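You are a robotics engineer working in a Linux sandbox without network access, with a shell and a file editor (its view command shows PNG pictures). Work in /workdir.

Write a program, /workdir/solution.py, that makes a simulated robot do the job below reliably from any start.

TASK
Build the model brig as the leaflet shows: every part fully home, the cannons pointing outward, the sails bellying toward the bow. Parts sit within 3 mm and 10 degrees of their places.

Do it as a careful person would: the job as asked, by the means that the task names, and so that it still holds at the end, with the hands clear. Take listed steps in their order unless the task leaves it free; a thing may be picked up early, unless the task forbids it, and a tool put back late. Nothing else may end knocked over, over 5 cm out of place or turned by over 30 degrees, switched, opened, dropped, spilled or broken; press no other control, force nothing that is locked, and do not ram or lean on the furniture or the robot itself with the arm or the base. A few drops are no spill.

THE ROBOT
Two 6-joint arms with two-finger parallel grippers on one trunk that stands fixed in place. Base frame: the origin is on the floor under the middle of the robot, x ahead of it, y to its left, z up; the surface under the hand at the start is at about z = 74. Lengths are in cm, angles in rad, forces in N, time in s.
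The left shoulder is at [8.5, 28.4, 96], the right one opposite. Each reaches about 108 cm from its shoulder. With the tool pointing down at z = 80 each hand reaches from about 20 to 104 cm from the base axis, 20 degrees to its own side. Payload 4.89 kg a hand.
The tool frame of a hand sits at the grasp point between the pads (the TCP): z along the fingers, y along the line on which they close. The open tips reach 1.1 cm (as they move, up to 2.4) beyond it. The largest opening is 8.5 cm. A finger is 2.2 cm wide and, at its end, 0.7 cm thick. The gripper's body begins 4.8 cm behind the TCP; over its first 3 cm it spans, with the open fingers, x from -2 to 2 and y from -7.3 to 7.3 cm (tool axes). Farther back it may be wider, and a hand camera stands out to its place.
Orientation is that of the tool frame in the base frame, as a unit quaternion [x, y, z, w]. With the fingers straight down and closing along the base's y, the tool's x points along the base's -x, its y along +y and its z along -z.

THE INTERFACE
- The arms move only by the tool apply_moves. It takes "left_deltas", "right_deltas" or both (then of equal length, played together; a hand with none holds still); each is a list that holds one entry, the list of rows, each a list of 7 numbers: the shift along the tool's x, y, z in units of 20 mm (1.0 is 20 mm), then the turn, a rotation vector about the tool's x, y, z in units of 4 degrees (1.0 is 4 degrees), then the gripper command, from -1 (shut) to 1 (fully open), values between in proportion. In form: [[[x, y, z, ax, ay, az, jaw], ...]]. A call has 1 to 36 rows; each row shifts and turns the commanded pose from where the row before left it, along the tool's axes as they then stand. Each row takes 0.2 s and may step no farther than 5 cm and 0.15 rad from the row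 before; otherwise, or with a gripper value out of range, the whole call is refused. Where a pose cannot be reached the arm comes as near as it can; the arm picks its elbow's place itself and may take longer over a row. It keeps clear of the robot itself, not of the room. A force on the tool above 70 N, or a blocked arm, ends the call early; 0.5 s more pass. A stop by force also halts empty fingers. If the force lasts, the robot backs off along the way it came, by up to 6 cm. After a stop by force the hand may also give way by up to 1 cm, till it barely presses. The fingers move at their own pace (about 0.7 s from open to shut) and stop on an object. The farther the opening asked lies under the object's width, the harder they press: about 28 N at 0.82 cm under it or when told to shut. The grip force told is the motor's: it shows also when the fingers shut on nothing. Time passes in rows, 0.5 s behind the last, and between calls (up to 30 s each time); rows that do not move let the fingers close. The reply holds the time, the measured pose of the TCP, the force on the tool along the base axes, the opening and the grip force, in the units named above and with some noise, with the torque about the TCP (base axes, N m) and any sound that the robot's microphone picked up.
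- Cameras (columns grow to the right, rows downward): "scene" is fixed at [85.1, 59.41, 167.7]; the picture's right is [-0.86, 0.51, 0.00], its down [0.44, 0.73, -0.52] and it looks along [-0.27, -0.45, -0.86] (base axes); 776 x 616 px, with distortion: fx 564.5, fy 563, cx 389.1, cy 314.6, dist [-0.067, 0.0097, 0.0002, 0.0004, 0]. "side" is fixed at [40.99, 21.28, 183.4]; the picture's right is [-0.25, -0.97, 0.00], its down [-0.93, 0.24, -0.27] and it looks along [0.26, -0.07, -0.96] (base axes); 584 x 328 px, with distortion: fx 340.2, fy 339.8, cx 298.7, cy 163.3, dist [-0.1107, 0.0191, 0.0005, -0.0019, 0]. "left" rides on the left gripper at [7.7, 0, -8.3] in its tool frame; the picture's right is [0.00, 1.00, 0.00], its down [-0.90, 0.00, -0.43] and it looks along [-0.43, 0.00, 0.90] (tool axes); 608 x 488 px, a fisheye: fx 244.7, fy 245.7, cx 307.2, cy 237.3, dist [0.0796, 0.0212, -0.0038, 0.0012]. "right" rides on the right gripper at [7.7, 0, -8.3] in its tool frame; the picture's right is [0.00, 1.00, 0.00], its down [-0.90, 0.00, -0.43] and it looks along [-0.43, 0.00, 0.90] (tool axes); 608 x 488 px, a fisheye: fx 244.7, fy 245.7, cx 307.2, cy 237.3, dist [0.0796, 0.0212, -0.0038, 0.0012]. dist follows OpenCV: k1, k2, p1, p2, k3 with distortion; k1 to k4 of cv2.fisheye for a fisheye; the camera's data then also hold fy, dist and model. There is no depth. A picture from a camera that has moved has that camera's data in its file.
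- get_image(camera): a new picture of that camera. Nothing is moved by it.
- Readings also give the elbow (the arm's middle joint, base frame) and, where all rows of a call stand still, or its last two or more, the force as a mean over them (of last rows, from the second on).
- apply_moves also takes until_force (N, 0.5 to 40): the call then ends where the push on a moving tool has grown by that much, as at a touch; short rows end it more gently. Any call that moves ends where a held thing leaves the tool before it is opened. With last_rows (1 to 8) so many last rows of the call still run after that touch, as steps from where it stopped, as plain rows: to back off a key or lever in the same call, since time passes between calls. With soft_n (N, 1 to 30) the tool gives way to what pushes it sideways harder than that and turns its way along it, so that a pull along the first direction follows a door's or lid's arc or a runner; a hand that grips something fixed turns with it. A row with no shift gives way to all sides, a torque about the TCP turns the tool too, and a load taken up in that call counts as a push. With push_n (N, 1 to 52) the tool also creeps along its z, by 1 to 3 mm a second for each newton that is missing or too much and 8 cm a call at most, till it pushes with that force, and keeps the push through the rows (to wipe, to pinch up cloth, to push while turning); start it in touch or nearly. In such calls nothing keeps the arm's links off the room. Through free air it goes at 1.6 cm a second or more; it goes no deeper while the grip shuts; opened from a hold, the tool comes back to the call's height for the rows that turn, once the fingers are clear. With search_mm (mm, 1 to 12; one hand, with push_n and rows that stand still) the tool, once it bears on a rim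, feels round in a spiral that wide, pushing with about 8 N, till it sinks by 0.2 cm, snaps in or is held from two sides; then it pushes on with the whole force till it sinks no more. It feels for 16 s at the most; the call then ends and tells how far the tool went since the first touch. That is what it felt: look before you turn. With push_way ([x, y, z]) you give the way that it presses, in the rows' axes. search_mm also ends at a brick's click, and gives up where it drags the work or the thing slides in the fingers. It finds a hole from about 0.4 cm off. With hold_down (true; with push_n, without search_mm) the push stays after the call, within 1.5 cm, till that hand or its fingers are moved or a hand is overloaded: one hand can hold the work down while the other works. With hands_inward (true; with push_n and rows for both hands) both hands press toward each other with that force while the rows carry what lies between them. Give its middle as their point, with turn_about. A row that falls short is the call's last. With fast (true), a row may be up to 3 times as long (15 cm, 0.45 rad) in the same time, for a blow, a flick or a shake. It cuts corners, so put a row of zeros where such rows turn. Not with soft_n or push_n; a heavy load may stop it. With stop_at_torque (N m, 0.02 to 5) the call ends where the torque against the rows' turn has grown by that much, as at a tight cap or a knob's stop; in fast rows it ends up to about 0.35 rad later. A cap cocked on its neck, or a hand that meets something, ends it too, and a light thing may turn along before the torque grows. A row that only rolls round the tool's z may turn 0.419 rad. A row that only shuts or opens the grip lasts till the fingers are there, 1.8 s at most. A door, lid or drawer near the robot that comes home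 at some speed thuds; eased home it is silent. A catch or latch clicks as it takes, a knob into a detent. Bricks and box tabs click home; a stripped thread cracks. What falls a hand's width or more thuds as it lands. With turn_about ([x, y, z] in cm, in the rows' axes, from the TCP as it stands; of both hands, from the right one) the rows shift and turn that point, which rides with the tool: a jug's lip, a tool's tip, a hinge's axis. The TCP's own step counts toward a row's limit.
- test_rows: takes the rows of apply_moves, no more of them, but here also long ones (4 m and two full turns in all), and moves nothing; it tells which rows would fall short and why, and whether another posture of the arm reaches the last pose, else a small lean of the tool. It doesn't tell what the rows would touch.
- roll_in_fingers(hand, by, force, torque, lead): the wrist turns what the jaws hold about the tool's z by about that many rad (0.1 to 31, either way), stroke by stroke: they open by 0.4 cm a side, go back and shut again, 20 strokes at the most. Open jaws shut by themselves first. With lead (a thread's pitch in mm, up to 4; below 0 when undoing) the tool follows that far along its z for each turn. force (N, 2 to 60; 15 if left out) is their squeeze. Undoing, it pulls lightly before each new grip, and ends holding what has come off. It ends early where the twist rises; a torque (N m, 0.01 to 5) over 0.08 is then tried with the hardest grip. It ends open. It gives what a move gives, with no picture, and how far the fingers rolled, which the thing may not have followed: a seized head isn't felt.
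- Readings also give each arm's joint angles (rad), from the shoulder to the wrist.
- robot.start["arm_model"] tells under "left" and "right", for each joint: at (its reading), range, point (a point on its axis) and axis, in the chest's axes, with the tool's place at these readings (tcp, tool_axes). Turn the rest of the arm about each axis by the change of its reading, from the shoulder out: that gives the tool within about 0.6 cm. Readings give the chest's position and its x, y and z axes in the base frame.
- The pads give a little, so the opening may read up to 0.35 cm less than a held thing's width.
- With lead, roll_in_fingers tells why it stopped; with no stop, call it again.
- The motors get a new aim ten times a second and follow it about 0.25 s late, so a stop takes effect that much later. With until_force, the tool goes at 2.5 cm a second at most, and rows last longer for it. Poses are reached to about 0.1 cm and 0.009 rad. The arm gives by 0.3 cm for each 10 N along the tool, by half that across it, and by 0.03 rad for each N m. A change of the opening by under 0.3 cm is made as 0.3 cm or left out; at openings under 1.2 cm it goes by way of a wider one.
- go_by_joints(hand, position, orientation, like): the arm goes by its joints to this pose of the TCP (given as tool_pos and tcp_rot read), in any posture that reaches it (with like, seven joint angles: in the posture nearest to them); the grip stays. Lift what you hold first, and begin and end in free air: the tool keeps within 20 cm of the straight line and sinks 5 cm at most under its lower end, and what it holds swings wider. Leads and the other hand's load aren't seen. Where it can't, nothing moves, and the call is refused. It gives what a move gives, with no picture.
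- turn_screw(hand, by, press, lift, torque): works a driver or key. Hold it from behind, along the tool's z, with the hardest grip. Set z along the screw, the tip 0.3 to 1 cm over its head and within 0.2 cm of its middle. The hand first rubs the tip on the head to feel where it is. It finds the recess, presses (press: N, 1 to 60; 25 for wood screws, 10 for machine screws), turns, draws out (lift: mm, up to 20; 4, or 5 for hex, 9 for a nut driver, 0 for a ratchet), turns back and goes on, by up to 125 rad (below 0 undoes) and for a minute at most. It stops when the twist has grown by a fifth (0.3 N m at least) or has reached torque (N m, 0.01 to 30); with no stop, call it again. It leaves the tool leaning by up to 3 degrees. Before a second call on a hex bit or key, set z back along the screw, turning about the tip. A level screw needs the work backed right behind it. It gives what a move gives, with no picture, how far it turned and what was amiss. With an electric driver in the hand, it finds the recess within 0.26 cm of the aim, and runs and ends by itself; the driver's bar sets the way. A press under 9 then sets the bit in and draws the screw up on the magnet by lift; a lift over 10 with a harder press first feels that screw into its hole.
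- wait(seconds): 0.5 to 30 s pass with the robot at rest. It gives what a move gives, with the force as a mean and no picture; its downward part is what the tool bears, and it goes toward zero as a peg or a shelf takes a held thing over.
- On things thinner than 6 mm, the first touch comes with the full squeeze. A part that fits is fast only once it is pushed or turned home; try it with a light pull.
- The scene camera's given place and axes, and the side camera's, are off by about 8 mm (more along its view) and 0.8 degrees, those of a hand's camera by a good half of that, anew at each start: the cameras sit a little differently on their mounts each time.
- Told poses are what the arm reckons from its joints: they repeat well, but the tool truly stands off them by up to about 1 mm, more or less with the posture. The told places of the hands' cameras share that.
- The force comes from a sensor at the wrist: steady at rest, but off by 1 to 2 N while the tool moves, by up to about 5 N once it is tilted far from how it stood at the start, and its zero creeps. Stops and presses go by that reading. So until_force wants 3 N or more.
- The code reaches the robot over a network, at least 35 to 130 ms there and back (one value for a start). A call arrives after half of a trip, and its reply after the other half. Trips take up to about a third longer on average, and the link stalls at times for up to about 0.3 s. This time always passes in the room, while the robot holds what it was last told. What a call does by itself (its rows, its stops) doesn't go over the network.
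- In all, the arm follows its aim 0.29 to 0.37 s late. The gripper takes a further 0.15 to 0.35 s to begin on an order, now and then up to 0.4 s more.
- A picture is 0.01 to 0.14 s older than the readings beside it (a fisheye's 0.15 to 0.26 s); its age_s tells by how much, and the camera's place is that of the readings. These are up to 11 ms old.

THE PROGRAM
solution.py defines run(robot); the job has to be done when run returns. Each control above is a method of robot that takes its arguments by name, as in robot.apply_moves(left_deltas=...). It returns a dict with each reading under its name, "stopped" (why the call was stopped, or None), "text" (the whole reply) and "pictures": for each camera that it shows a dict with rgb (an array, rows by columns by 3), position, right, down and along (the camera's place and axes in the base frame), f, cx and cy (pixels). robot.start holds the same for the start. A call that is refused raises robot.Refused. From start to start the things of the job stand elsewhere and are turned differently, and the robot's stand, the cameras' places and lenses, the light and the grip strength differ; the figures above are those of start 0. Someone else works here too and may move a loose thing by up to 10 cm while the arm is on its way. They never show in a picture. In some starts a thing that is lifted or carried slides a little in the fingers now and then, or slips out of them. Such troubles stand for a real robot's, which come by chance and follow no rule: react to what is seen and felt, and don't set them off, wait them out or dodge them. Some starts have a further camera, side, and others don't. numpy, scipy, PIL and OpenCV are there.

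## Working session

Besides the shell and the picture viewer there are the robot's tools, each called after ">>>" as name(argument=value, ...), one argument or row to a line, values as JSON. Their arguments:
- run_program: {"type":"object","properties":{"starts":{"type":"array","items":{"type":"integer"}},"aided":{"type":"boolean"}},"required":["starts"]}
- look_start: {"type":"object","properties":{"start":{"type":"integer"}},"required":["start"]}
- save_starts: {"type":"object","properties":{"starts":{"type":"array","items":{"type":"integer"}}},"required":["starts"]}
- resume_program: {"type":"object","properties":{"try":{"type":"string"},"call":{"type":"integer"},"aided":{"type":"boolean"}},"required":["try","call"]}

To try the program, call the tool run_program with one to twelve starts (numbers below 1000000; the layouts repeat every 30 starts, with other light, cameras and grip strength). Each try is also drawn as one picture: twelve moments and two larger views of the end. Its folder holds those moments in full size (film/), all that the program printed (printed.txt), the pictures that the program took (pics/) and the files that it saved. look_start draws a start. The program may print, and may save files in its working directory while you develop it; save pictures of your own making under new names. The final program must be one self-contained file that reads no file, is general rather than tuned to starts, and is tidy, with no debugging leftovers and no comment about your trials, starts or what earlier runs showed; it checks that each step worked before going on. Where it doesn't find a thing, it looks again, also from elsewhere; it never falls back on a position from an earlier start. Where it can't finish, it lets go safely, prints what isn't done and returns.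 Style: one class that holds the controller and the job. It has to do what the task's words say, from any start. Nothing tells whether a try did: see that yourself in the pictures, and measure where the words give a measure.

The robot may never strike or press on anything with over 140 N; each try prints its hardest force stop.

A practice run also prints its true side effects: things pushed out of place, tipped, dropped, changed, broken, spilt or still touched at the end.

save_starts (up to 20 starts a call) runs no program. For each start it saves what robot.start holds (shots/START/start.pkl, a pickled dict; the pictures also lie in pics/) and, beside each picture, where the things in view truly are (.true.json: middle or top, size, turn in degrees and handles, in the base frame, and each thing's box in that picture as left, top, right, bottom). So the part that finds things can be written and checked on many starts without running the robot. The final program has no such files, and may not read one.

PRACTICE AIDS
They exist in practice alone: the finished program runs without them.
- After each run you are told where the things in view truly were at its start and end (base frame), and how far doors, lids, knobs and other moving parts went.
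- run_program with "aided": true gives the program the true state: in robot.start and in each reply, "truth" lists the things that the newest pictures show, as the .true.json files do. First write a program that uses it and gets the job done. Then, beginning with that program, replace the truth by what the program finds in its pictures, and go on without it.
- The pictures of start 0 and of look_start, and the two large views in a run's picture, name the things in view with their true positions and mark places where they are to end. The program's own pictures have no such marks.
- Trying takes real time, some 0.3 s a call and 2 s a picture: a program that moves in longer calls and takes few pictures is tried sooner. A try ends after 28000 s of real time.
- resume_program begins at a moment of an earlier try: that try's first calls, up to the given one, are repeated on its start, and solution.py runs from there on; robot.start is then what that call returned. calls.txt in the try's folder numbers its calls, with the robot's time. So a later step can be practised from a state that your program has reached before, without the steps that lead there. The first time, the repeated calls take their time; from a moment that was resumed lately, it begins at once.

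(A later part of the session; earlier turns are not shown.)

```bash
cd /workdir && cat src/a_geom.py src/b_shape.py src/c_kit.py
```

```text
"""Builds the model brig of the leaflet with a two-armed robot.

Every part has a shape model. The hand cameras find the parts by fitting these models to their
pictures, a planner picks the hand and the grip that suit both the part and its seat, and the
part is eased into the seat by touch. Lengths are in cm, poses are 4 x 4 matrices.
"""
import contextlib
import functools
import itertools
from types import SimpleNamespace as Record

import cv2
import numpy as np
from scipy.spatial import ConvexHull, KDTree
from scipy.spatial.transform import Rotation

cv2.setNumThreads(1)
X, Y, Z = np.eye(3)
HANDS = ('left', 'right')


# ---------------------------------------------------------------------------------- poses

def norm(v):
    return np.sqrt((v * v).sum(-1))


def unit(v):
    return v / (norm(v)[..., None] + 1e-12)


def pose(at=(0, 0, 0), turn=(0, 0, 0)):
    """The pose with this place and this rotation vector."""
    out = np.eye(4)
    out[:3, :3] = cv2.Rodrigues(np.array(turn, float))[0]
    out[:3, 3] = at
    return out


def spin(axis, degrees):
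    return pose(turn=np.radians(degrees) * axis)


def swing(start, end):
    """The smallest rotation that takes one direction to another."""
    axis = np.cross(start, end)
    angle = np.arctan2(norm(axis), start @ end)
    return pose(turn=angle * unit(axis if norm(axis) > 1e-9 else np.cross(start, (0.6, 0.8, 0))))


def nudged(place, shift=(0, 0, 0), turn=(0, 0, 0), about=None):
    """A pose turned about a point (its own origin if none is given) and shifted, in outer axes."""
    about = place[:3, 3] if about is None else about
    return pose(about + shift, turn) @ pose(-about) @ place


def inverse(p):
    out = np.eye(4)
    out[:3, :3] = p[:3, :3].T
    out[:3, 3] = -p[:3, 3] @ p[:3, :3]
    return out


def carry(p, points):
    """Points of a frame, seen from the frame in which it has the pose p."""
    return points @ p[:3, :3].T + p[:3, 3]


def turn_of(p):
    return Rotation.from_matrix(p[:3, :3]).as_rotvec()


def angle_between(a, b):
    """The angle between two poses, in degrees."""
    return np.degrees(np.arccos(np.clip(((a[:3, :3] * b[:3, :3]).sum() - 1) / 2, -1, 1)))


# --------------------------------------------------------------------------------- shapes

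# For each paint: how far its hue scatters, and its colour from deep shade to full light.
PAINTS = {'red': (0.16, (40, 16, 9), (80, 20, 12), (125, 35, 25), (150, 90, 70)),
          'brass': (0.13, (70, 45, 8), (120, 88, 20), (150, 120, 45), (200, 180, 110)),
          'black': (0.09, (15, 12, 10), (46, 43, 36), (80, 72, 60), (115, 112, 105)),
          'brown': (0.09, (40, 26, 14), (85, 58, 37), (120, 92, 67), (160, 135, 110)),
          'tan': (0.07, (95, 66, 32), (140, 108, 62), (184, 155, 108), (215, 195, 150)),
          'white': (0.05, (95, 92, 78), (150, 152, 140), (192, 185, 175), (230, 228, 222)),
          'blue': (0.08, (30, 52, 95), (55, 93, 158), (75, 105, 160), (115, 135, 175)),
          'cloth': (0.05, (72, 76, 50), (112, 102, 72), (145, 130, 99), (175, 155, 120), (195, 187, 160), (245, 225, 200)),
          'wheel': (0.08, (60, 38, 16), (100, 70, 35), (130, 100, 58), (160, 130, 85)),
          'mat': (0.05, (20, 40, 25), (42, 74, 50), (70, 115, 92), (100, 145, 122)),
          'table': (0.045, (135, 100, 68), (190, 155, 120), (215, 175, 140), (215, 200, 175))}


def box(sx, sy, z0, z1, x=0.0, y=0.0):
    return np.array(list(itertools.product((x - sx / 2, x + sx / 2), (y - sy / 2, y + sy / 2), (z0, z1))))


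def lathe(profile, start=(0, 0, 0), axis=Z, sides=16):
    """Rings (distance along the axis, radius) round an axis."""
    u = unit(np.cross(axis, Y if abs(axis[1]) < 0.9 else X))
    a = np.arange(sides)[:, None] * 2 * np.pi / sides
    ring = np.cos(a) * u + np.sin(a) * np.cross(axis, u)
    return np.concatenate([np.array(start) + t * axis + r * ring for t, r in profile])


def peg(side, z0, z1, taper):
    """A square peg whose end at z1 is chamfered."""
    tip = side - 1.2 * abs(taper)
    return np.vstack([box(side, side, z0, z1 - taper), box(tip, tip, z1, z1)])


def mirrored(points, axis):
    return np.vstack([points, np.array(points) * (1 - 2 * axis)])


def make_solid(pieces):
    """A rigid body made of convex pieces, each given by its corners."""
    hulls = [ConvexHull(piece) for piece in pieces]
    faces = [np.unique(hull.equations.round(4) + 0.0, axis=0, return_inverse=True) for hull in hulls]
    corners = np.vstack(pieces)
    middle = (corners.min(0) + corners.max(0)) / 2
    return Record(hulls=hulls, face_of=[f[1].ravel() for f in faces], corners=corners, middle=middle,
                  planes=np.vstack([f[0] for f in faces]).astype(np.float32),
                  first=np.cumsum([0] + [len(f[0]) for f in faces[:-1]]), radius=norm(corners - middle).max())


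def distance(solid, points):
    """How far points lie outside a solid (a little too short off its corners)."""
    above = solid.planes[:, :3] @ points.astype(np.float32).T + solid.planes[:, 3:]
    return np.min([piece.max(0) for piece in np.split(above, solid.first[1:])], axis=0)


def hides(solid, points, eye, grown=-0.015):
    """Which points the solid, grown by so much, hides from the eye."""
    out = np.zeros(len(points), bool)
    near = np.flatnonzero(norm(np.cross(unit(points - eye), solid.middle - eye)) < solid.radius + 0.3)
    if len(near):
        offset = solid.planes[:, 3] - np.float32(grown)
        a = points[near].astype(np.float32) @ solid.planes[:, :3].T + offset
        b = solid.planes[:, :3] @ eye.astype(np.float32) + offset
        t = a / (a - b + np.float32(1e-9))
        enters = np.maximum.reduceat(np.where(a > 0, np.where(b > 0, 2, t), 0), solid.first, axis=1)
        leaves = np.minimum.reduceat(np.where((a <= 0) & (b > 0), t, 1), solid.first, axis=1)
        out[near] = (enters < leaves).any(1)
    return out


def edge_points(hull, face_of, planes, spacing):
    """Rows of point, way along the edge, its two faces and whether it is a sharp one."""
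    rows = []
    for i, j in zip(*np.nonzero(face_of[:, None] < face_of[hull.neighbors])):
        f, g = face_of[i], face_of[hull.neighbors[i, j]]
        a, b = hull.points[np.delete(hull.simplices[i], j)]
        count = max(1, round(norm(b - a) / spacing))
        rest = [*unit(b - a), f, g, planes[f, :3] @ planes[g, :3] < 0.8]
        rows += [[*(a + (k + 0.5) / count * (b - a)), *rest] for k in range(count)]
    return np.array(rows)


def skin_points(hull, spacing):
    """Rows of point, normal and the area that it stands for."""
    a, b, c = hull.points[hull.simplices].transpose(1, 0, 2)
    area = norm(np.cross(b - a, c - a)) / 2
    k = np.arange(max(6, round(area.sum() / spacing ** 2)))
    i = np.searchsorted(np.cumsum(area), (k + 0.5) / len(k) * area.sum())
    u, v = np.sqrt((k * 0.7549 + 0.5) % 1)[:, None], ((k * 0.5698 + 0.5) % 1)[:, None]
    at = a[i] + u * (b[i] - a[i] + v * (c[i] - b[i]))
    return np.c_[at, hull.equations[i, :3], np.full(len(k), area.sum() / len(k))]


def make_shape(pieces, spacing):
    """A solid of painted pieces, with points spread over its edges and its skin."""
    shape = make_solid([corners for corners, _ in pieces])
    edges, skin = [], []
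    for hull, face_of, first, (_, paint) in zip(shape.hulls, shape.face_of, shape.first, pieces):
        rows = edge_points(hull, face_of + first, shape.planes, min(spacing, 0.5) / 2)
        edges.append(np.c_[rows, np.full(len(rows), paint != 'cloth')])
        rows = skin_points(hull, spacing)
        skin.append(np.c_[rows, np.full(len(rows), list(PAINTS).index(paint))])
    edges, skin = np.vstack(edges), np.vstack(skin)
    edges = edges[distance(shape, edges[:, :3]) > -0.02]
    skin = skin[distance(shape, skin[:, :3] + 0.01 * skin[:, 3:6]) > 0]
    cloud = np.vstack([edges[edges[:, 8] > 0, :3], skin[:, :3], shape.corners])
    shape.cloud = cloud[np.unique(np.round(cloud / spacing), axis=0, return_index=True)[1]]
    edges = edges[edges[:, 9] > 0]
    shape.edge_at, shape.edge_way = edges[:, :3], edges[:, 3:6]
    shape.edge_faces, shape.edge_sharp = edges[:, 6:8].astype(int), edges[:, 8] > 0
    shape.skin_at, shape.skin_way = skin[:, :3], skin[:, 3:6]
    shape.skin_area, shape.skin_paint = skin[:, 6], skin[:, 7].astype(int)
    shape.pieces, shape.shown = pieces, None
    return shape


def outline(shape, eye):
    """The edge points that show from the eye, and the ways along them."""
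    front = (shape.planes[:, :3] @ eye + shape.planes[:, 3] > 0)[shape.edge_faces]
    i = np.flatnonzero((front[:, 0] != front[:, 1]) | (front[:, 0] & shape.edge_sharp))
    i = i[~hides(shape, shape.edge_at[i], eye)]
    return shape.edge_at[i], shape.edge_way[i]


ROUND = np.array([[np.sqrt(1 - z * z) * np.cos(2.4 * k), np.sqrt(1 - z * z) * np.sin(2.4 * k), z]
                  for k, z in enumerate(np.linspace(-0.993, 0.993, 140))], np.float32)


def shown_areas(shape, ways, pick):
    """How much of the picked skin points' areas shows to eyes far out along these ways."""
    if shape.shown is None:
        shape.shown = np.float32(np.maximum(ROUND @ shape.skin_way.T, 0) * shape.skin_area)
        for way, areas in zip(ROUND, shape.shown):
            i = np.flatnonzero(areas)
            areas[i] *= ~hides(shape, shape.skin_at[i], shape.middle + 40 * way)
    return shape.shown[:, pick][(ways @ ROUND.T).argmax(-1)]


# -------------------------------------------------------------------------------- the kit

TABLE_TOP, MAT_TOP, DECK_TOP = 74.0, 74.8, 82.1
MAT_HALF, TABLE_LIP = np.array([17.0, 44.0]), 2.2

# The deck's pockets in the hull's frame (x to the bow): middle and size.
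POCKETS = {'helm': [(-16.80, 0, 1.86, 2.06)], 'deck house': [(-11.70, 0, 4.65, 4.06)],
           'boat': [(1.33, 0, 3.64, 1.85)], 'mast': [(10.09, 0, 0.98, 0.98), (-6.72, 0, 0.98, 0.98)],
           'cannon': [(x, y, 1.64, 2.44) for x in (5.58, -2.91) for y in (2.9, -2.9)]}
GUNWALE = np.array([(-18.9, 3.3), (-14.6, 4.25), (-9.7, 4.85), (-4.9, 5.2), (0, 5.28), (4.9, 5.2),
                    (9.7, 4.72), (14.6, 3.5), (17.5, 1.95), (19.8, 0.3)])


def hull_pieces():
    def ring(z, length=1.0, beam=1.0):
        return mirrored(np.c_[GUNWALE * (length, beam), np.full(len(GUNWALE), z)], Y)
    pieces = [(np.vstack([ring(0, 0.99, 0.97), ring(-0.1)]), 'tan'),
              (np.vstack([ring(-0.1, 1.005, 1.03), ring(-2.5, 0.98, 1.03), ring(-6, 0.8, 0.6)]), 'black'),
              (box(30.2, 9.2, -7.3, -6.1), 'black'), (box(2.4, 0.5, -5.5, -1.5, -19.2), 'black'),
              (lathe([(0, 0.85), (1.4, 0.8)], (14.4, 0, 0), sides=8), 'brown'),
              (lathe([(0, 0.36), (10.2, 0.25)], (16.3, 0, 0.8), unit(np.array([4, 0, 1])), 6), 'brown')]
    outer, inner = ring(0), ring(0, 0.975, 0.92)
    order = [*range(len(GUNWALE)), *range(2 * len(GUNWALE) - 1, len(GUNWALE) - 1, -1)]
    for pair in zip(order, np.roll(order, 1)):
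        foot = np.vstack([outer[list(pair)], inner[list(pair)]])
        pieces.append((np.vstack([foot, foot + 0.7 * Z]), 'brown'))
    return pieces + [(box(sx, sy, -0.05, 0.004, x, y), 'brown') for row in POCKETS.values() for x, y, sx, sy in row]


def leaflet_pieces():
    return [(mirrored([(0, 21.2, 0), (14.8, 21.2, 26), (22, 21.2, 0)], Y), 'white')]


def cannon_pieces():
    barrel = lathe([(-1.35, 0.05), (-1.23, 0.3), (-0.94, 0.42), (2.6, 0.29)], (0, 0, 1.98), Y, 12)
    wheels = [(lathe([(-0.84, 0.4), (0.84, 0.4)], (0, y, 0.9), X, 10), 'black') for y in (-0.7, 0.7)]
    return [(box(1.6, 2.4, 0, 1.6), 'red'), (barrel, 'brass')] + wheels


def boat_pieces():
    def oval(profile, length, beam):
        return lathe(profile, sides=24) * (length, beam, 1)
    return [(box(3.6, 1.8, 0, 1.15), 'brown'), (oval([(1.15, 0.55), (1.6, 0.98), (2.37, 1)], 2.96, 1.11), 'white'),
            (oval([(2.27, 1), (2.38, 1)], 2.68, 0.9), 'black')] + \
           [(box(0.5, 1.7, 2.3, 2.42, x), 'tan') for x in (-1.3, 0, 1.3)]


def house_pieces():
    roof = np.vstack([box(5.0, 4.2, 3.0, 3.24), box(4.72, 3.92, 3.4, 3.4)])
    return [(box(4.6, 4.0, 0, 3.0), 'white'), (roof, 'blue'), (box(1.78, 1.38, 3.4, 3.75), 'brown'),
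            (box(4.64, 1.0, 0.78, 2.6), 'brown')] + \
           [(box(0.71, 4.04, 1.7, 2.48, x), 'black') for x in (-1.29, 0, 1.29)]


def helm_pieces():
    wheel = [(lathe([(-x, r), (x, r)], (0, 0, 2.6), X, sides), 'wheel') for x, r, sides in ((0.13, 1.22, 16), (0.55, 0.13, 8))]
    return [(box(1.8, 2.0, 0, 1.0), 'brown')] + wheel + [(box(0.39, 1.05, 1.0, 3.07, x), 'brown') for x in (-0.705, 0.705)]


def mast_pieces():
    bands = [(lathe([(z - 0.09, 0.62), (z + 0.09, 0.62)], sides=12), 'black') for z in (3.9, 5.9, 7.7)]
    return [(peg(0.92, 2.2, 0, -0.2), 'black'), (lathe([(2.2, 0.93), (2.5, 0.93)]), 'black'),
            (lathe([(2.5, 0.61), (8.8, 0.58)], sides=12), 'tan'), (box(1.65, 1.65, 8.8, 9.05), 'white'),
            (peg(0.8, 9.05, 12.2, 0.2), 'white')] + bands


def topmast_pieces():
    return [(lathe([(0, 1.7), (0.4, 1.7)], sides=24), 'black'), (box(1.6, 1.6, 0.4, 1.6), 'white'),
            (box(1.57, 1.57, 1.6, 2.0), 'black'), (lathe([(2.0, 0.46), (6.27, 0.45)], sides=12), 'tan'),
            (box(1.35, 1.35, 6.27, 6.5), 'white'), (peg(0.6, 6.5, 9.5, 0.3), 'white')]


def sail_pieces(collar, span, drop):
    ahead = collar / 2 + 0.25
    yard = lathe([(-span, 0.2), (0, 0.31), (span, 0.2)], (ahead, 0, 0.88), Y, 10)
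    seams = [np.array([(0.1 * belly, y, 0.65), (0.6 + 0.85 * belly, y, -0.45 * drop),
                       (0.55 + 0.8 * belly, y, 0.8 * belly - drop)]) + ahead * X
             for y, belly in zip(np.linspace(-0.93, 0.93, 5) * span, (0, 0.75, 1, 0.75, 0))]
    cloths = [(np.vstack(seams[i:i + 2]), 'cloth') for i in range(4)]
    return [(box(collar, collar, 0, 1.66), 'brown'), (yard, 'brown')] + cloths


def pennant_pieces():
    flag = np.vstack([box(0, 0.12, 2.66, 3.86, 0.15), box(0, 0.12, 3.18, 3.22, 3.27)])
    return [(box(1.4, 1.4, 0, 1.78), 'brown'), (lathe([(1.78, 0.14), (4.0, 0.14)], sides=8), 'tan'), (flag, 'red')]


def make_kind(name, pieces, symmetry, depth, faces, stand=None, eye_side=(0, 0, 0)):
    """A kind of part.

    symmetry: in how many ways it fits its seat; depth: how far it slides in; faces: where to grip
    it (closing axis, width, middle, half breadth, half height, reluctance); stand: the pieces of what
    it is kept on and how high it sits there; eye_side: from where its seat shows past it.
    """
    return Record(name=name, shape=make_shape(pieces, 0.3), depth=depth, faces=faces, eye_side=np.array(eye_side),
                  variants=[spin(Z, 360 / symmetry * i) for i in range(symmetry)], grips=None, rests=None, failed=[],
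                  stand=stand and Record(shape=make_shape(stand[0], 0.4), place=pose(-stand[1] * Z)))


def make_kinds():
    def square(width, z, half_height, reluctance):
        return [(axis, width, (0, 0, z), width / 2, half_height, reluctance) for axis in (X, Y)]

    def pole(width, z, half_height):
        return [(unit(axis), width, (0, 0, z), 0.2, half_height, 1.5) for axis in (X, Y, X + Y, X - Y)]

    def sail(name, collar, span, drop):
        post = [(lathe([(0, 0.6), (5.22, 0.6)], sides=10), 'tan')]
        return make_kind(name, sail_pieces(collar, span, drop), 1, 3.1,
                         [(Y, collar, (0, 0, 0.83), collar / 2, 0.83, 0)], (post, 5.22), -X)

    kinds = [make_kind('cannon', cannon_pieces(), 1, 0.5,
                       [(X, 1.6, (0, 0, 0.8), 1.2, 0.8, 0), (Y, 4.1, (0, 0.7, 1.98), 0.25, 0.25, 2.7)]),
             make_kind('boat', boat_pieces(), 2, 0.5,
                       [(Y, 2.2, (0, 0, 1.9), 0.9, 0.45, 0), (X, 5.9, (0, 0, 1.95), 0.25, 0.4, 2.7)]),
             make_kind('deck house', house_pieces(), 2, 0.5,
                       [(Y, 4.2, (0, 0, 2.6), 1.5, 0.65, 0), (X, 5.0, (0, 0, 2.6), 1.5, 0.65, 0.4)]),
             make_kind('helm', helm_pieces(), 2, 0.5,
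                       [(X, 1.8, (0, 0, 2.0), 0.52, 1.05, 0), (Y, 2.9, (0, 0, 2.65), 0.2, 0.3, 2.7)]),
             make_kind('mast', mast_pieces(), 4, 2.1, square(0.8, 10.5, 1.45, 0) + pole(1.2, 6.0, 1.5),
                       ([(box(3, 3, 0, 2.2), 'tan')], 0)),
             sail('wide sail', 1.64, 7.1, 3.9),
             make_kind('topmast', topmast_pieces(), 4, 1.4,
                       square(0.6, 7.85, 1.35, 0) + square(1.6, 1.2, 0.8, 1) + pole(0.92, 4.1, 1.2)),
             sail('narrow sail', 1.44, 5.3, 3.5),
             make_kind('pennant', pennant_pieces(), 1, 1.35, square(1.4, 0.9, 0.88, 0))]
    return {kind.name: kind for kind in kinds}


def make_seats(kinds):
    """The leaflet's steps, each a list of seats: for which kind, where on the hull, and on top of which seats."""
    def on_deck(name):
        return [Record(kind=kinds[name], under=[], part=None,
                       offset=pose((x, y, -kinds[name].depth)) @ spin(Z, 180 * (y < 0)))
                for x, y, _, _ in POCKETS[name]]

    def above(name, height, *steps):
        return [Record(kind=kinds[name], under=under, part=None, offset=nudged(under[0].offset, height * Z))
                for under in zip(*steps)]

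    masts = on_deck('mast')
    wide_sails = above('wide sail', 9.08, masts)
    topmasts = above('topmast', 10.82, masts, wide_sails)
    narrow_sails = above('narrow sail', 6.5, topmasts)
    return [on_deck('cannon'), on_deck('boat'), on_deck('deck house'), on_deck('helm'), masts, wide_sails, topmasts,
            narrow_sails, above('pennant', 8.16, topmasts, narrow_sails)]
```

```bash
cd /workdir && cat src/d_arm.py src/e_view.py src/f_edges.py src/g_bench.py
```

```text
# ------------------------------------------------------------------------------- the arms

CAMERA = np.array([7.7, 0, -8.3])
DOWN = np.diag([-1.0, 1, -1, 1])
FULL_OPENING = 8.5
GOOD_GRIP, POOR_GRIP = 2.6, 5.5


def tip_of(opening):
    """How far the fingertips reach beyond the TCP."""
    return np.sqrt(5.75 ** 2 - (opening / 2 - 0.57) ** 2) - 3.3


def hand_solid(opening):
    """Fingers, gripper, camera and wrist in the tool's frame."""
    return _hand_solid(round(float(np.clip(opening, 0, FULL_OPENING)), 1))


@functools.lru_cache(maxsize=None)
def _hand_solid(opening):
    y, z = opening / 2, tip_of(opening)
    pad = [(1.1, y, z), (1.1, y + 0.75, z), (1.1, y, z - 3.75), (1.1, y + 0.75, z - 3.75)]
    back = [(0.8, y + 0.75, z - 0.6), (0.8, y + 1.3, z - 2.2), (0.8, y + 1.4, z - 4), (0.8, y + 0.6, z - 4)]
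    links = [(1.95, y + 0.5, z - 4.2), (1.95, y + 1.6, z - 3.7), (1.95, y + 3.2, z - 4.6), (1.95, y + 3.2, z - 5.7),
             (1.95, 0.6, -8), (1.95, 6.2 + y / 4, -7.5), (1.95, 5.5, -10.5)]
    fingers = [mirrored(piece, X) * (1, side, 1) for piece in (pad, back, links) for side in (1, -1)]
    body = np.vstack([box(4, 4, -4.8, -4.8), lathe([(-7.5, 3.9), (-14, 4.1)], sides=8)])
    camera = np.vstack([box(4.2, 4.4, -11.5, -9.0, 8.4), box(2, 4.4, -7.9, -7.9, 9.0), box(2, 4, -13.5, -11, 3.5)])
    solid = make_solid(fingers + [body, lathe([(-14, 4.4), (-30, 4.8)], sides=8), camera])
    solid.screen = make_solid(fingers + [body])
    return solid


def arm_posture(hand, tool):
    """The elbow, the wrist's two joints, the hand's roll and the reach to spare.

    None if the pose is out of reach or brings the wrist too near the trunk.
    """
    side = 1 if hand == 'right' else -1
    base, along = np.array([6.0, -42.0 * side, 96.0]), tool[:3, 2]
    wrist = tool[:3, 3] - 24.2 * along
    x, y, _ = wrist - base
    if np.hypot(x, y) < 25:
        return None
    azimuth = np.arctan2(y, x) - side * np.arcsin(13.4 / np.hypot(x, y))
    outward, left = np.array([np.cos(azimuth), np.sin(azimuth), 0]), np.array([-np.sin(azimuth), np.cos(azimuth), 0])
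    link = np.cross(along, left)
    if norm(link) < 0.4:
        return None
    link = unit(link)
    bend = wrist - 10 * link - 13.4 * side * left
    span = norm(bend - base)
    roll = np.arctan2(tool[:3, 1] @ link, -tool[:3, 0] @ link)
    if not 25 < span < 81.2 or abs(roll) > 2.98 or link @ outward < -0.3:
        return None
    if any(x < 22 and z < 89.5 for x, _, z in (bend, wrist - 10 * link, wrist)):
        return None
    rise = np.arctan2(bend[2] - base[2], (bend - base) @ outward)
    rise += np.arccos((span ** 2 + 42.5 ** 2 - 39.2 ** 2) / (2 * 42.5 * span))
    elbow = base + 42.5 * (np.cos(rise) * outward + np.sin(rise) * Z)
    return Record(joints=np.array([elbow, bend, wrist - 10 * link, wrist]), roll=roll, spare=81.7 - span)


def grips_of(kind):
    """The ways to hold a part: the tool's pose in its frame, the width and how poor the hold is."""
    if kind.grips is None:
        tools, widths, costs = [], [], []
        for axis, width, middle, breadth, height, reluctance in kind.faces:
            a, b = np.meshgrid(*[np.linspace(-0.9, 0.9, 9)] * 2)
            patch = a.reshape(-1, 1) * breadth * np.cross(axis, Z) + b.reshape(-1, 1) * height * Z
            ample = min(4 * breadth * height, 2.2 * min(2 * breadth, 2.2))
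            for tilt, sense in itertools.product(range(0, 360, 15), (1, -1)):
                frame = pose(middle)
                frame[:3, :3] = spin(axis, tilt)[:3, :3] @ np.c_[np.cross(Z, sense * axis), sense * axis, -Z]
                x, _, z = (patch @ frame[:3, :3]).T
                for aside, reach in itertools.product((0, 0.5, -0.5, 0.9, -0.9), (-0.4, -0.15, 0.1, 0.35, 0.6, 0.9, 1.2)):
                    area = np.mean((abs(x - aside) < 1.1) & (z < reach)) * 4 * breadth * height
                    if area > min(0.8, 0.7 * ample) and reach < z.max() + 0.45:
                        tools.append(frame @ pose((aside, 0, reach - tip_of(width))))
                        widths.append(width)
                        costs.append(reluctance + 1.2 * (1 - min(area / ample, 1)) + 0.4 * abs(aside) - 0.02 * reach)
        tips = [box(2.2, width + 1.5, tip_of(width), tip_of(width))[::2] for width in widths]
        kind.grips = Record(tools=np.array(tools), widths=np.array(widths), costs=np.array(costs), tips=np.array(tips),
                            fits={})
    return kind.grips


def grip_fits(kind, i):
    """Whether the fingers get to this grip without touching the rest of the part."""
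    grips = kind.grips
    if i not in grips.fits:
        cloud = carry(inverse(grips.tools[i]), kind.shape.cloud)
        solid = hand_solid(grips.widths[i] + 0.6)
        grips.fits[i] = all(distance(solid, cloud + back * Z).min() > 0.1 for back in (0, 1.5))
    return grips.fits[i]


def between(start, end, stride, winding=0):
    """Poses from start to end, at most a row apart; the hand rolls `winding` more full turns."""
    tilt = swing(start[:3, 2], end[:3, 2])
    rest = inverse(tilt @ start) @ end
    roll, tilt = np.arctan2(rest[1, 0], rest[0, 0]) + 2 * np.pi * winding, turn_of(tilt)
    shift = end[:3, 3] - start[:3, 3]
    count = int(max(norm(shift) / stride, np.hypot(roll, norm(tilt)) / 0.14)) + 1
    return [nudged(start, t * shift, t * tilt) @ pose(turn=t * roll * Z) for t in np.arange(1, count + 1) / count]


def aiming(target, away, yaw, tilt):
    """The tool's pose that has its camera look at a target from so far, leaning by `tilt` degrees."""
    tool = spin(Z, yaw) @ DOWN @ spin(Y, -tilt)
    return pose(target - carry(tool, CAMERA + away * Z)) @ tool


# ------------------------------------------------------------------------------- pictures

def tones(rgb):
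    """Brightness, redness and yellowness."""
    red, green, blue = np.moveaxis(np.log(rgb + np.float32(12)), -1, 0)
    return np.stack([(red + green + blue) / 3, red - green, green - blue], -1)


def balance(rgb):
    """The gains that give the mat its usual colour in this picture."""
    pixels = rgb[::4, ::4].reshape(-1, 3)
    _, redness, yellowness = tones(pixels).T
    green = pixels[(redness < -0.27) & (abs(yellowness - 0.24) < 0.16)]
    return np.float32(PAINTS['mat'][3] / np.percentile(green, 55, axis=0) if len(green) > 300 else (1, 1, 1))


def make_view(picture, mount, screens=()):
    """One picture of a hand's fisheye camera, with the solids known to stand before it."""
    told = pose(picture['position'])
    told[:3, :3] = Rotation.from_matrix(np.c_[picture['right'], picture['down'], picture['along']]).as_matrix()
    return Record(rgb=picture['rgb'], told=told, pose=told @ mount, screens=list(screens), lens=picture['dist'],
                  focal=np.array([picture['f'], picture['fy']]), centre=np.array([picture['cx'], picture['cy']]),
                  smooth=cv2.GaussianBlur(picture['rgb'], (0, 0), 0.6), gains=balance(picture['rgb']))


def project(view, points):
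    q = (points - view.pose[:3, 3]) @ view.pose[:3, :3]
    r = np.sqrt(q[..., 0] ** 2 + q[..., 1] ** 2) + 1e-9
    t = np.arctan2(r, q[..., 2])
    k, s = view.lens, np.minimum(t * t, 3)
    bent = t * (1 + s * (k[0] + s * (k[1] + s * (k[2] + s * k[3]))))
    return q[..., :2] * (bent / r)[..., None] * view.focal + view.centre


def in_frame(view, pixels):
    height, width = view.rgb.shape[:2]
    return ((norm(pixels - view.centre) < 1.2 * view.focal[0]) & (pixels > 4).all(-1)
            & (pixels[..., 0] < width - 5) & (pixels[..., 1] < height - 5))


def sees(view, points, others=()):
    """Which points lie in the picture, hidden neither by the hand nor by these other solids."""
    seen = in_frame(view, project(view, points))
    for solid, place in itertools.chain(view.screens, others):
        back, i = inverse(place), np.flatnonzero(seen)
        seen[i] = ~hides(solid, carry(back, points[i]), carry(back, view.pose[:3, 3]), 0.03)
    return seen


def sample(image, pixels):
    pixels = pixels.astype(np.float32)
    return cv2.remap(image, pixels[..., 0], pixels[..., 1], cv2.INTER_LINEAR, None, cv2.BORDER_REPLICATE)


def colours_at(view, grid):
    """The balanced colours that show at a grid's points; what is overexposed stays white."""
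    return np.minimum(sample(view.smooth, project(view, grid)) * view.gains, 255 * view.gains.min())


# ------------------------------------------------------------------------ fitting by edges

def measure_edges(view, points, ways, reach, rising=False):
    """Looks up to `reach` pixels across each edge point for the edge in the picture.

    Gives how the point's picture moves across the edge as the point moves, how many pixels
    off the edge was found, and how clear it is. `rising` edges go from dark to light.
    """
    at = project(view, points)
    along = unit(project(view, points + 0.01 * ways) - at)
    across = along[:, ::-1] * (-1, 1)
    offsets = np.arange(-reach - 1, reach + 1.1, 0.5)
    line = at[:, None] + offsets[:, None] * across[:, None]
    colours = sum(sample(view.smooth, line + k * along[:, None]) / 3 for k in (-1.2, 0, 1.2))
    change = colours[:, 2:] - colours[:, :-2]
    slope = np.maximum(change.sum(-1), 0) / 1.7 if rising else norm(change)
    before, peak, after, offsets = slope[:, :-2], slope[:, 1:-1], slope[:, 2:], offsets[2:-2]
    merit = (peak >= before) * (peak > after) * peak / (peak + (80 if rising else 25))
    pick = np.arange(len(at)), (merit * np.exp(-(offsets / reach) ** 2 / (3 if rising else 1))).argmax(1)
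    before, peak, after = before[pick], peak[pick], after[pick]
    miss = offsets[pick[1]] + np.clip(0.25 * (before - after) / (before - 2 * peak + after - 1e-6), -0.3, 0.3)
    faint = 14 * np.sqrt(colours.mean((1, 2)) / 100 + 0.3)
    gain = np.stack([((project(view, points + 0.01 * axis) - at) * across).sum(1) * 100 for axis in (X, Y, Z)], 1)
    return gain, miss, (merit[pick] > 0) * peak ** 2 / (peak ** 2 + faint ** 2)


def solve_robustly(slopes, misses, weights, stiffness, offset, scale):
    """The step that best removes the misses, heedless of strays, while a spring holds offset + step."""
    step = np.zeros(slopes.shape[1])
    for _ in range(6):
        w = weights / (1 + ((misses - slopes @ step) / scale) ** 2)
        step = np.linalg.solve(slopes.T @ (slopes * w[:, None]) + stiffness,
                               slopes.T @ (w * misses) - stiffness @ offset)
    return step


def springs(shifts, degrees, axes=np.eye(4)):
    """The stiffness of a pose that is known to about so many cm and degrees along these axes."""
    both = np.kron(np.eye(2), axes[:3, :3])
    return both @ np.diag(np.r_[shifts, np.radians(degrees)] ** -2.0) @ both.T


def fit_edges(shape, place, views, stiffness, others=(), about=None, reaches=(4, 3, 2, 1.5, 1.5)):
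    """Moves a shape till its edges lie on those in the pictures. Gives its pose and the share that do."""
    about = carry(place, shape.middle) if about is None else about
    moved, share = np.zeros(6), 0.0
    for reach in reaches:
        now, rows = nudged(place, moved[:3], moved[3:], about), []
        for view in views:
            at, way = outline(shape, carry(inverse(now), view.pose[:3, 3]))
            at, way = carry(now, at), way @ now[:3, :3].T
            seen = sees(view, at, others)
            if seen.any():
                gain, miss, clear = measure_edges(view, at[seen], way[seen], reach)
                rows.append(np.c_[gain, np.cross(at[seen] - about - moved[:3], gain), miss, clear])
        if not rows:
            return place, 0.0
        slopes, misses, clear = np.split(np.vstack(rows), [6, 7], axis=1)
        step = solve_robustly(slopes, misses[:, 0], clear[:, 0], stiffness, moved, 0.3 * reach)
        share = (clear[:, 0] * (abs(misses[:, 0] - slopes @ step) < 0.8)).sum() / (len(clear) + 10)
        moved += step
    return nudged(place, moved[:3], moved[3:], about), share


def pocket_rims():
    """Points on the rims of the deck's pockets, and the ways along them (the pocket on the left)."""
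    at, ways = [], []
    for x, y, sx, sy in itertools.chain(*POCKETS.values()):
        corners = np.array([(-1, -1, 0), (1, -1, 0), (1, 1, 0), (-1, 1, 0)]) * (sx / 2, sy / 2, 0) + (x, y, 0)
        for a, b in zip(corners, np.roll(corners, -1, 0)):
            steps = np.linspace(0.2, norm(b - a) - 0.2, round(norm(b - a) / 0.2))
            at += [a + t * unit(b - a) for t in steps]
            ways += [unit(b - a)] * len(steps)
    return np.array(at), np.array(ways)


RIMS = pocket_rims()


def measure_rims(view, hull, reach, others=()):
    """measure_edges for the pockets' rims. A wide look takes only the rims that hide their walls."""
    at, ways, eye = carry(hull, RIMS[0]), RIMS[1] @ hull[:3, :3].T, view.pose[:3, 3]
    use = sees(view, at, others) & (norm(at - eye) < (40 if reach > 2 else 27))
    if reach > 3:
        use &= (np.cross(ways, Z) * (eye - at)).sum(1) > -1
    if not use.any():
        return np.zeros((0, 3)), np.zeros((0, 3)), np.zeros(0), np.zeros(0)
    return at[use], *measure_edges(view, at[use], ways[use], reach, rising=True)


def calibrate(views, hull):
    """Fits the hull's pose and how one hand's camera truly sits. Gives both and the share of rims met."""
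    stiffness = np.diag(np.r_[0.5, 0.5, 0.5, 0.01, 0.01, 0.01, 3, 3, 0.02, 0.1, [0.015] * 3 * len(views)] ** -2.0)
    found = np.zeros(len(stiffness))
    for reach in (12, 12, 8, 8, 5, 3, 2, 2, 1.5, 1.5):
        rows = []
        for i, view in enumerate(views):
            view.pose = view.told @ pose(found[:3], found[3:6])
            place = nudged(hull, found[6:9] + found[10 + 3 * i:13 + 3 * i], found[9] * Z)
            at, gain, miss, clear = measure_rims(view, place, reach)
            own, axes = np.zeros((len(at), 3 * len(views))), view.pose[:3, :3]
            own[:, 3 * i:3 * i + 3] = gain
            rows.append(np.c_[-gain @ axes, np.cross(gain, at - view.pose[:3, 3]) @ axes, gain,
                              np.cross(at - place[:3, 3], gain)[:, 2], own, miss, clear])
        rows = np.vstack(rows)
        step = solve_robustly(rows[:, :-2], rows[:, -2], rows[:, -1], stiffness, found, 0.3 * reach)
        found += step
    met = (abs(rows[:, -2] - rows[:, :-2] @ step) < 0.8) & (rows[:, -1] > 0.3)
    return nudged(hull, found[6:9], found[9] * Z), pose(found[:3], found[3:6]), met.sum() / (len(met) + 100)


# ------------------------------------------------------------------ hull, mat and leaflet

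def level_grid(middle, size, cell, height):
    """Points of a level grid; rows run with y and columns with x."""
    x, y = np.meshgrid(*[middle[i] + np.arange(-size[i] / 2, size[i] / 2, cell) for i in (0, 1)])
    return np.dstack([x, y, np.full(x.shape, height)])


def rectified(view, grid, others=()):
    """The view's balanced colours drawn on a grid, and where it sees the grid."""
    coarse = grid[1::3, 1::3]
    seen = sees(view, coarse.reshape(-1, 3), others).reshape(coarse.shape[:2])
    seen = np.pad(seen.repeat(3, 0).repeat(3, 1), (0, 2))[:grid.shape[0], :grid.shape[1]]
    return colours_at(view, grid), seen


def mosaic(views, grid):
    """The views' colours on a grid, the nearer ones counting for more; grey where none sees it."""
    total, count = np.full(grid.shape, 1e-4), np.full(grid.shape[:2], 1e-6)
    for view in views:
        colours, seen = rectified(view, grid)
        weight = seen * (20 / norm(grid - view.pose[:3, 3])) ** 4
        total += weight[..., None] * colours
        count += weight
    return np.float32(total / count[..., None])


def find_pattern(image, grid, area, patches, yaws):
    """The pose at which patches (corners, value) on a dark area best match an image, and how well."""
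    cell = grid[0, 1, 0] - grid[0, 0, 0]
    half = int(norm(area).max() / cell) + 1

    def match(yaw):
        pattern, within = np.zeros((2, 2 * half + 1, 2 * half + 1), np.float32)
        for canvas, corners, value in [(within, area, 1)] + [(pattern, *patch) for patch in patches]:
            pixels = carry(spin(Z, yaw), corners)[:, :2] / cell + half
            cv2.fillConvexPoly(canvas, cv2.convexHull(np.int32(pixels * 16)), value, shift=4)
        pattern = (pattern - pattern[within > 0].mean()) * within
        sums = [cv2.matchTemplate(a, b, cv2.TM_CCORR) for a, b in ((image, pattern), (image, within), (image ** 2, within))]
        scatter = np.maximum(sums[2] - sums[1] ** 2 / within.sum(), 0.01 * within.sum())
        _, best, _, (column, row) = cv2.minMaxLoc(np.float32(sums[0] / np.sqrt(scatter * (pattern ** 2).sum())))
        return best, yaw, tuple(grid[row + half, column + half])

    best, yaw, at = max(map(match, max(map(match, yaws))[1] + np.arange(-4, 5)))
    return pose(at) @ spin(Z, yaw), best


def find_hull(views, near=None):
    """The hull's pose, by its light deck with the dark pockets, and how well that matches."""
    grid = level_grid((75, 5), (100, 140), 0.4, DECK_TOP) if near is None else level_grid(near[:, 3], (72, 72), 0.4, DECK_TOP)
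    yaws = range(0, 360, 6) if near is None else np.degrees(turn_of(near)[2]) + np.arange(-30, 31, 6)
    deck = mirrored(np.c_[GUNWALE, np.zeros(len(GUNWALE))], Y)
    pockets = [(box(sx - 0.4, sy - 0.4, 0, 0, x, y), 0) for x, y, sx, sy in itertools.chain(*POCKETS.values())]
    return find_pattern(mosaic(views, grid)[..., 0] / 110, grid, deck * (1.08, 1.3, 1),
                        [(deck * (0.97, 0.9, 1), 1)] + pockets, yaws)


def find_mat(views, hull):
    """The pose of the green mat under the hull, with x away from the robot."""
    grid = level_grid(hull[:, 3], (130, 136), 0.4, MAT_TOP - 0.2)
    green = -2.5 * np.clip(tones(mosaic(views, grid))[..., 1], -0.35, 0.05)
    area, mat = box(*(2 * MAT_HALF + 4), 0, 0), box(*(2 * MAT_HALF - 0.4), 0, 0)
    return nudged(find_pattern(green, grid, area, [(mat, 1)], range(-60, 61, 5))[0], 0.2 * Z)


def find_leaflet(views, mat):
    """The pose of the leaflet's lower edge, white on the table behind the mat, and how well that matches."""
    grid = level_grid(carry(mat, (MAT_HALF[0] + 8) * X), (76, 110), 0.4, TABLE_TOP)
    white = -4 * np.clip(tones(mosaic(views, grid))[..., 1:].sum(-1), 0.05, 0.4)
    return find_pattern(white, grid, box(5, 50, 0, 0), [(box(2.5, 42, 0, 0, 1.25), 1)], range(-42, 43, 6))


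def over_mat(mat, points, margin):
    return (abs((points[..., :2] - mat[:2, 3]) @ mat[:2, :2]) < MAT_HALF + margin).all(-1)


def bench_ground(mat, middle, half):
    """A stretch of the mat and the table: how high its points lie, and what they show."""
    def shows(points):
        on_table = (points[..., :2] - mat[:2, 3]) @ mat[:2, 0] > -MAT_HALF[0] - TABLE_LIP
        return np.where(over_mat(mat, points, -0.6), ON_MAT, ON_TABLE * on_table)
    return Record(level=MAT_TOP, low=middle[:2] - half, high=middle[:2] + half, shows=shows,
                  height=lambda points: np.where(over_mat(mat, points, -0.3), MAT_TOP, TABLE_TOP))


def deck_ground(hull):
    """The same for the deck."""
    def shows(points):
        x, y, _ = np.moveaxis(carry(inverse(hull), points), -1, 0)
        bare = abs(y) < np.interp(x, *GUNWALE.T, left=0, right=0) - 0.5
        for at_x, at_y, sx, sy in itertools.chain(*POCKETS.values()):
            bare &= (abs(x - at_x) > sx / 2 + 0.1) | (abs(y - at_y) > sy / 2 + 0.1)
        return ON_DECK * bare
    return Record(level=DECK_TOP, low=hull[:2, 3] - 20, high=hull[:2, 3] + 20, shows=shows,
                  height=lambda points: np.full(points.shape[:-1], DECK_TOP))
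```

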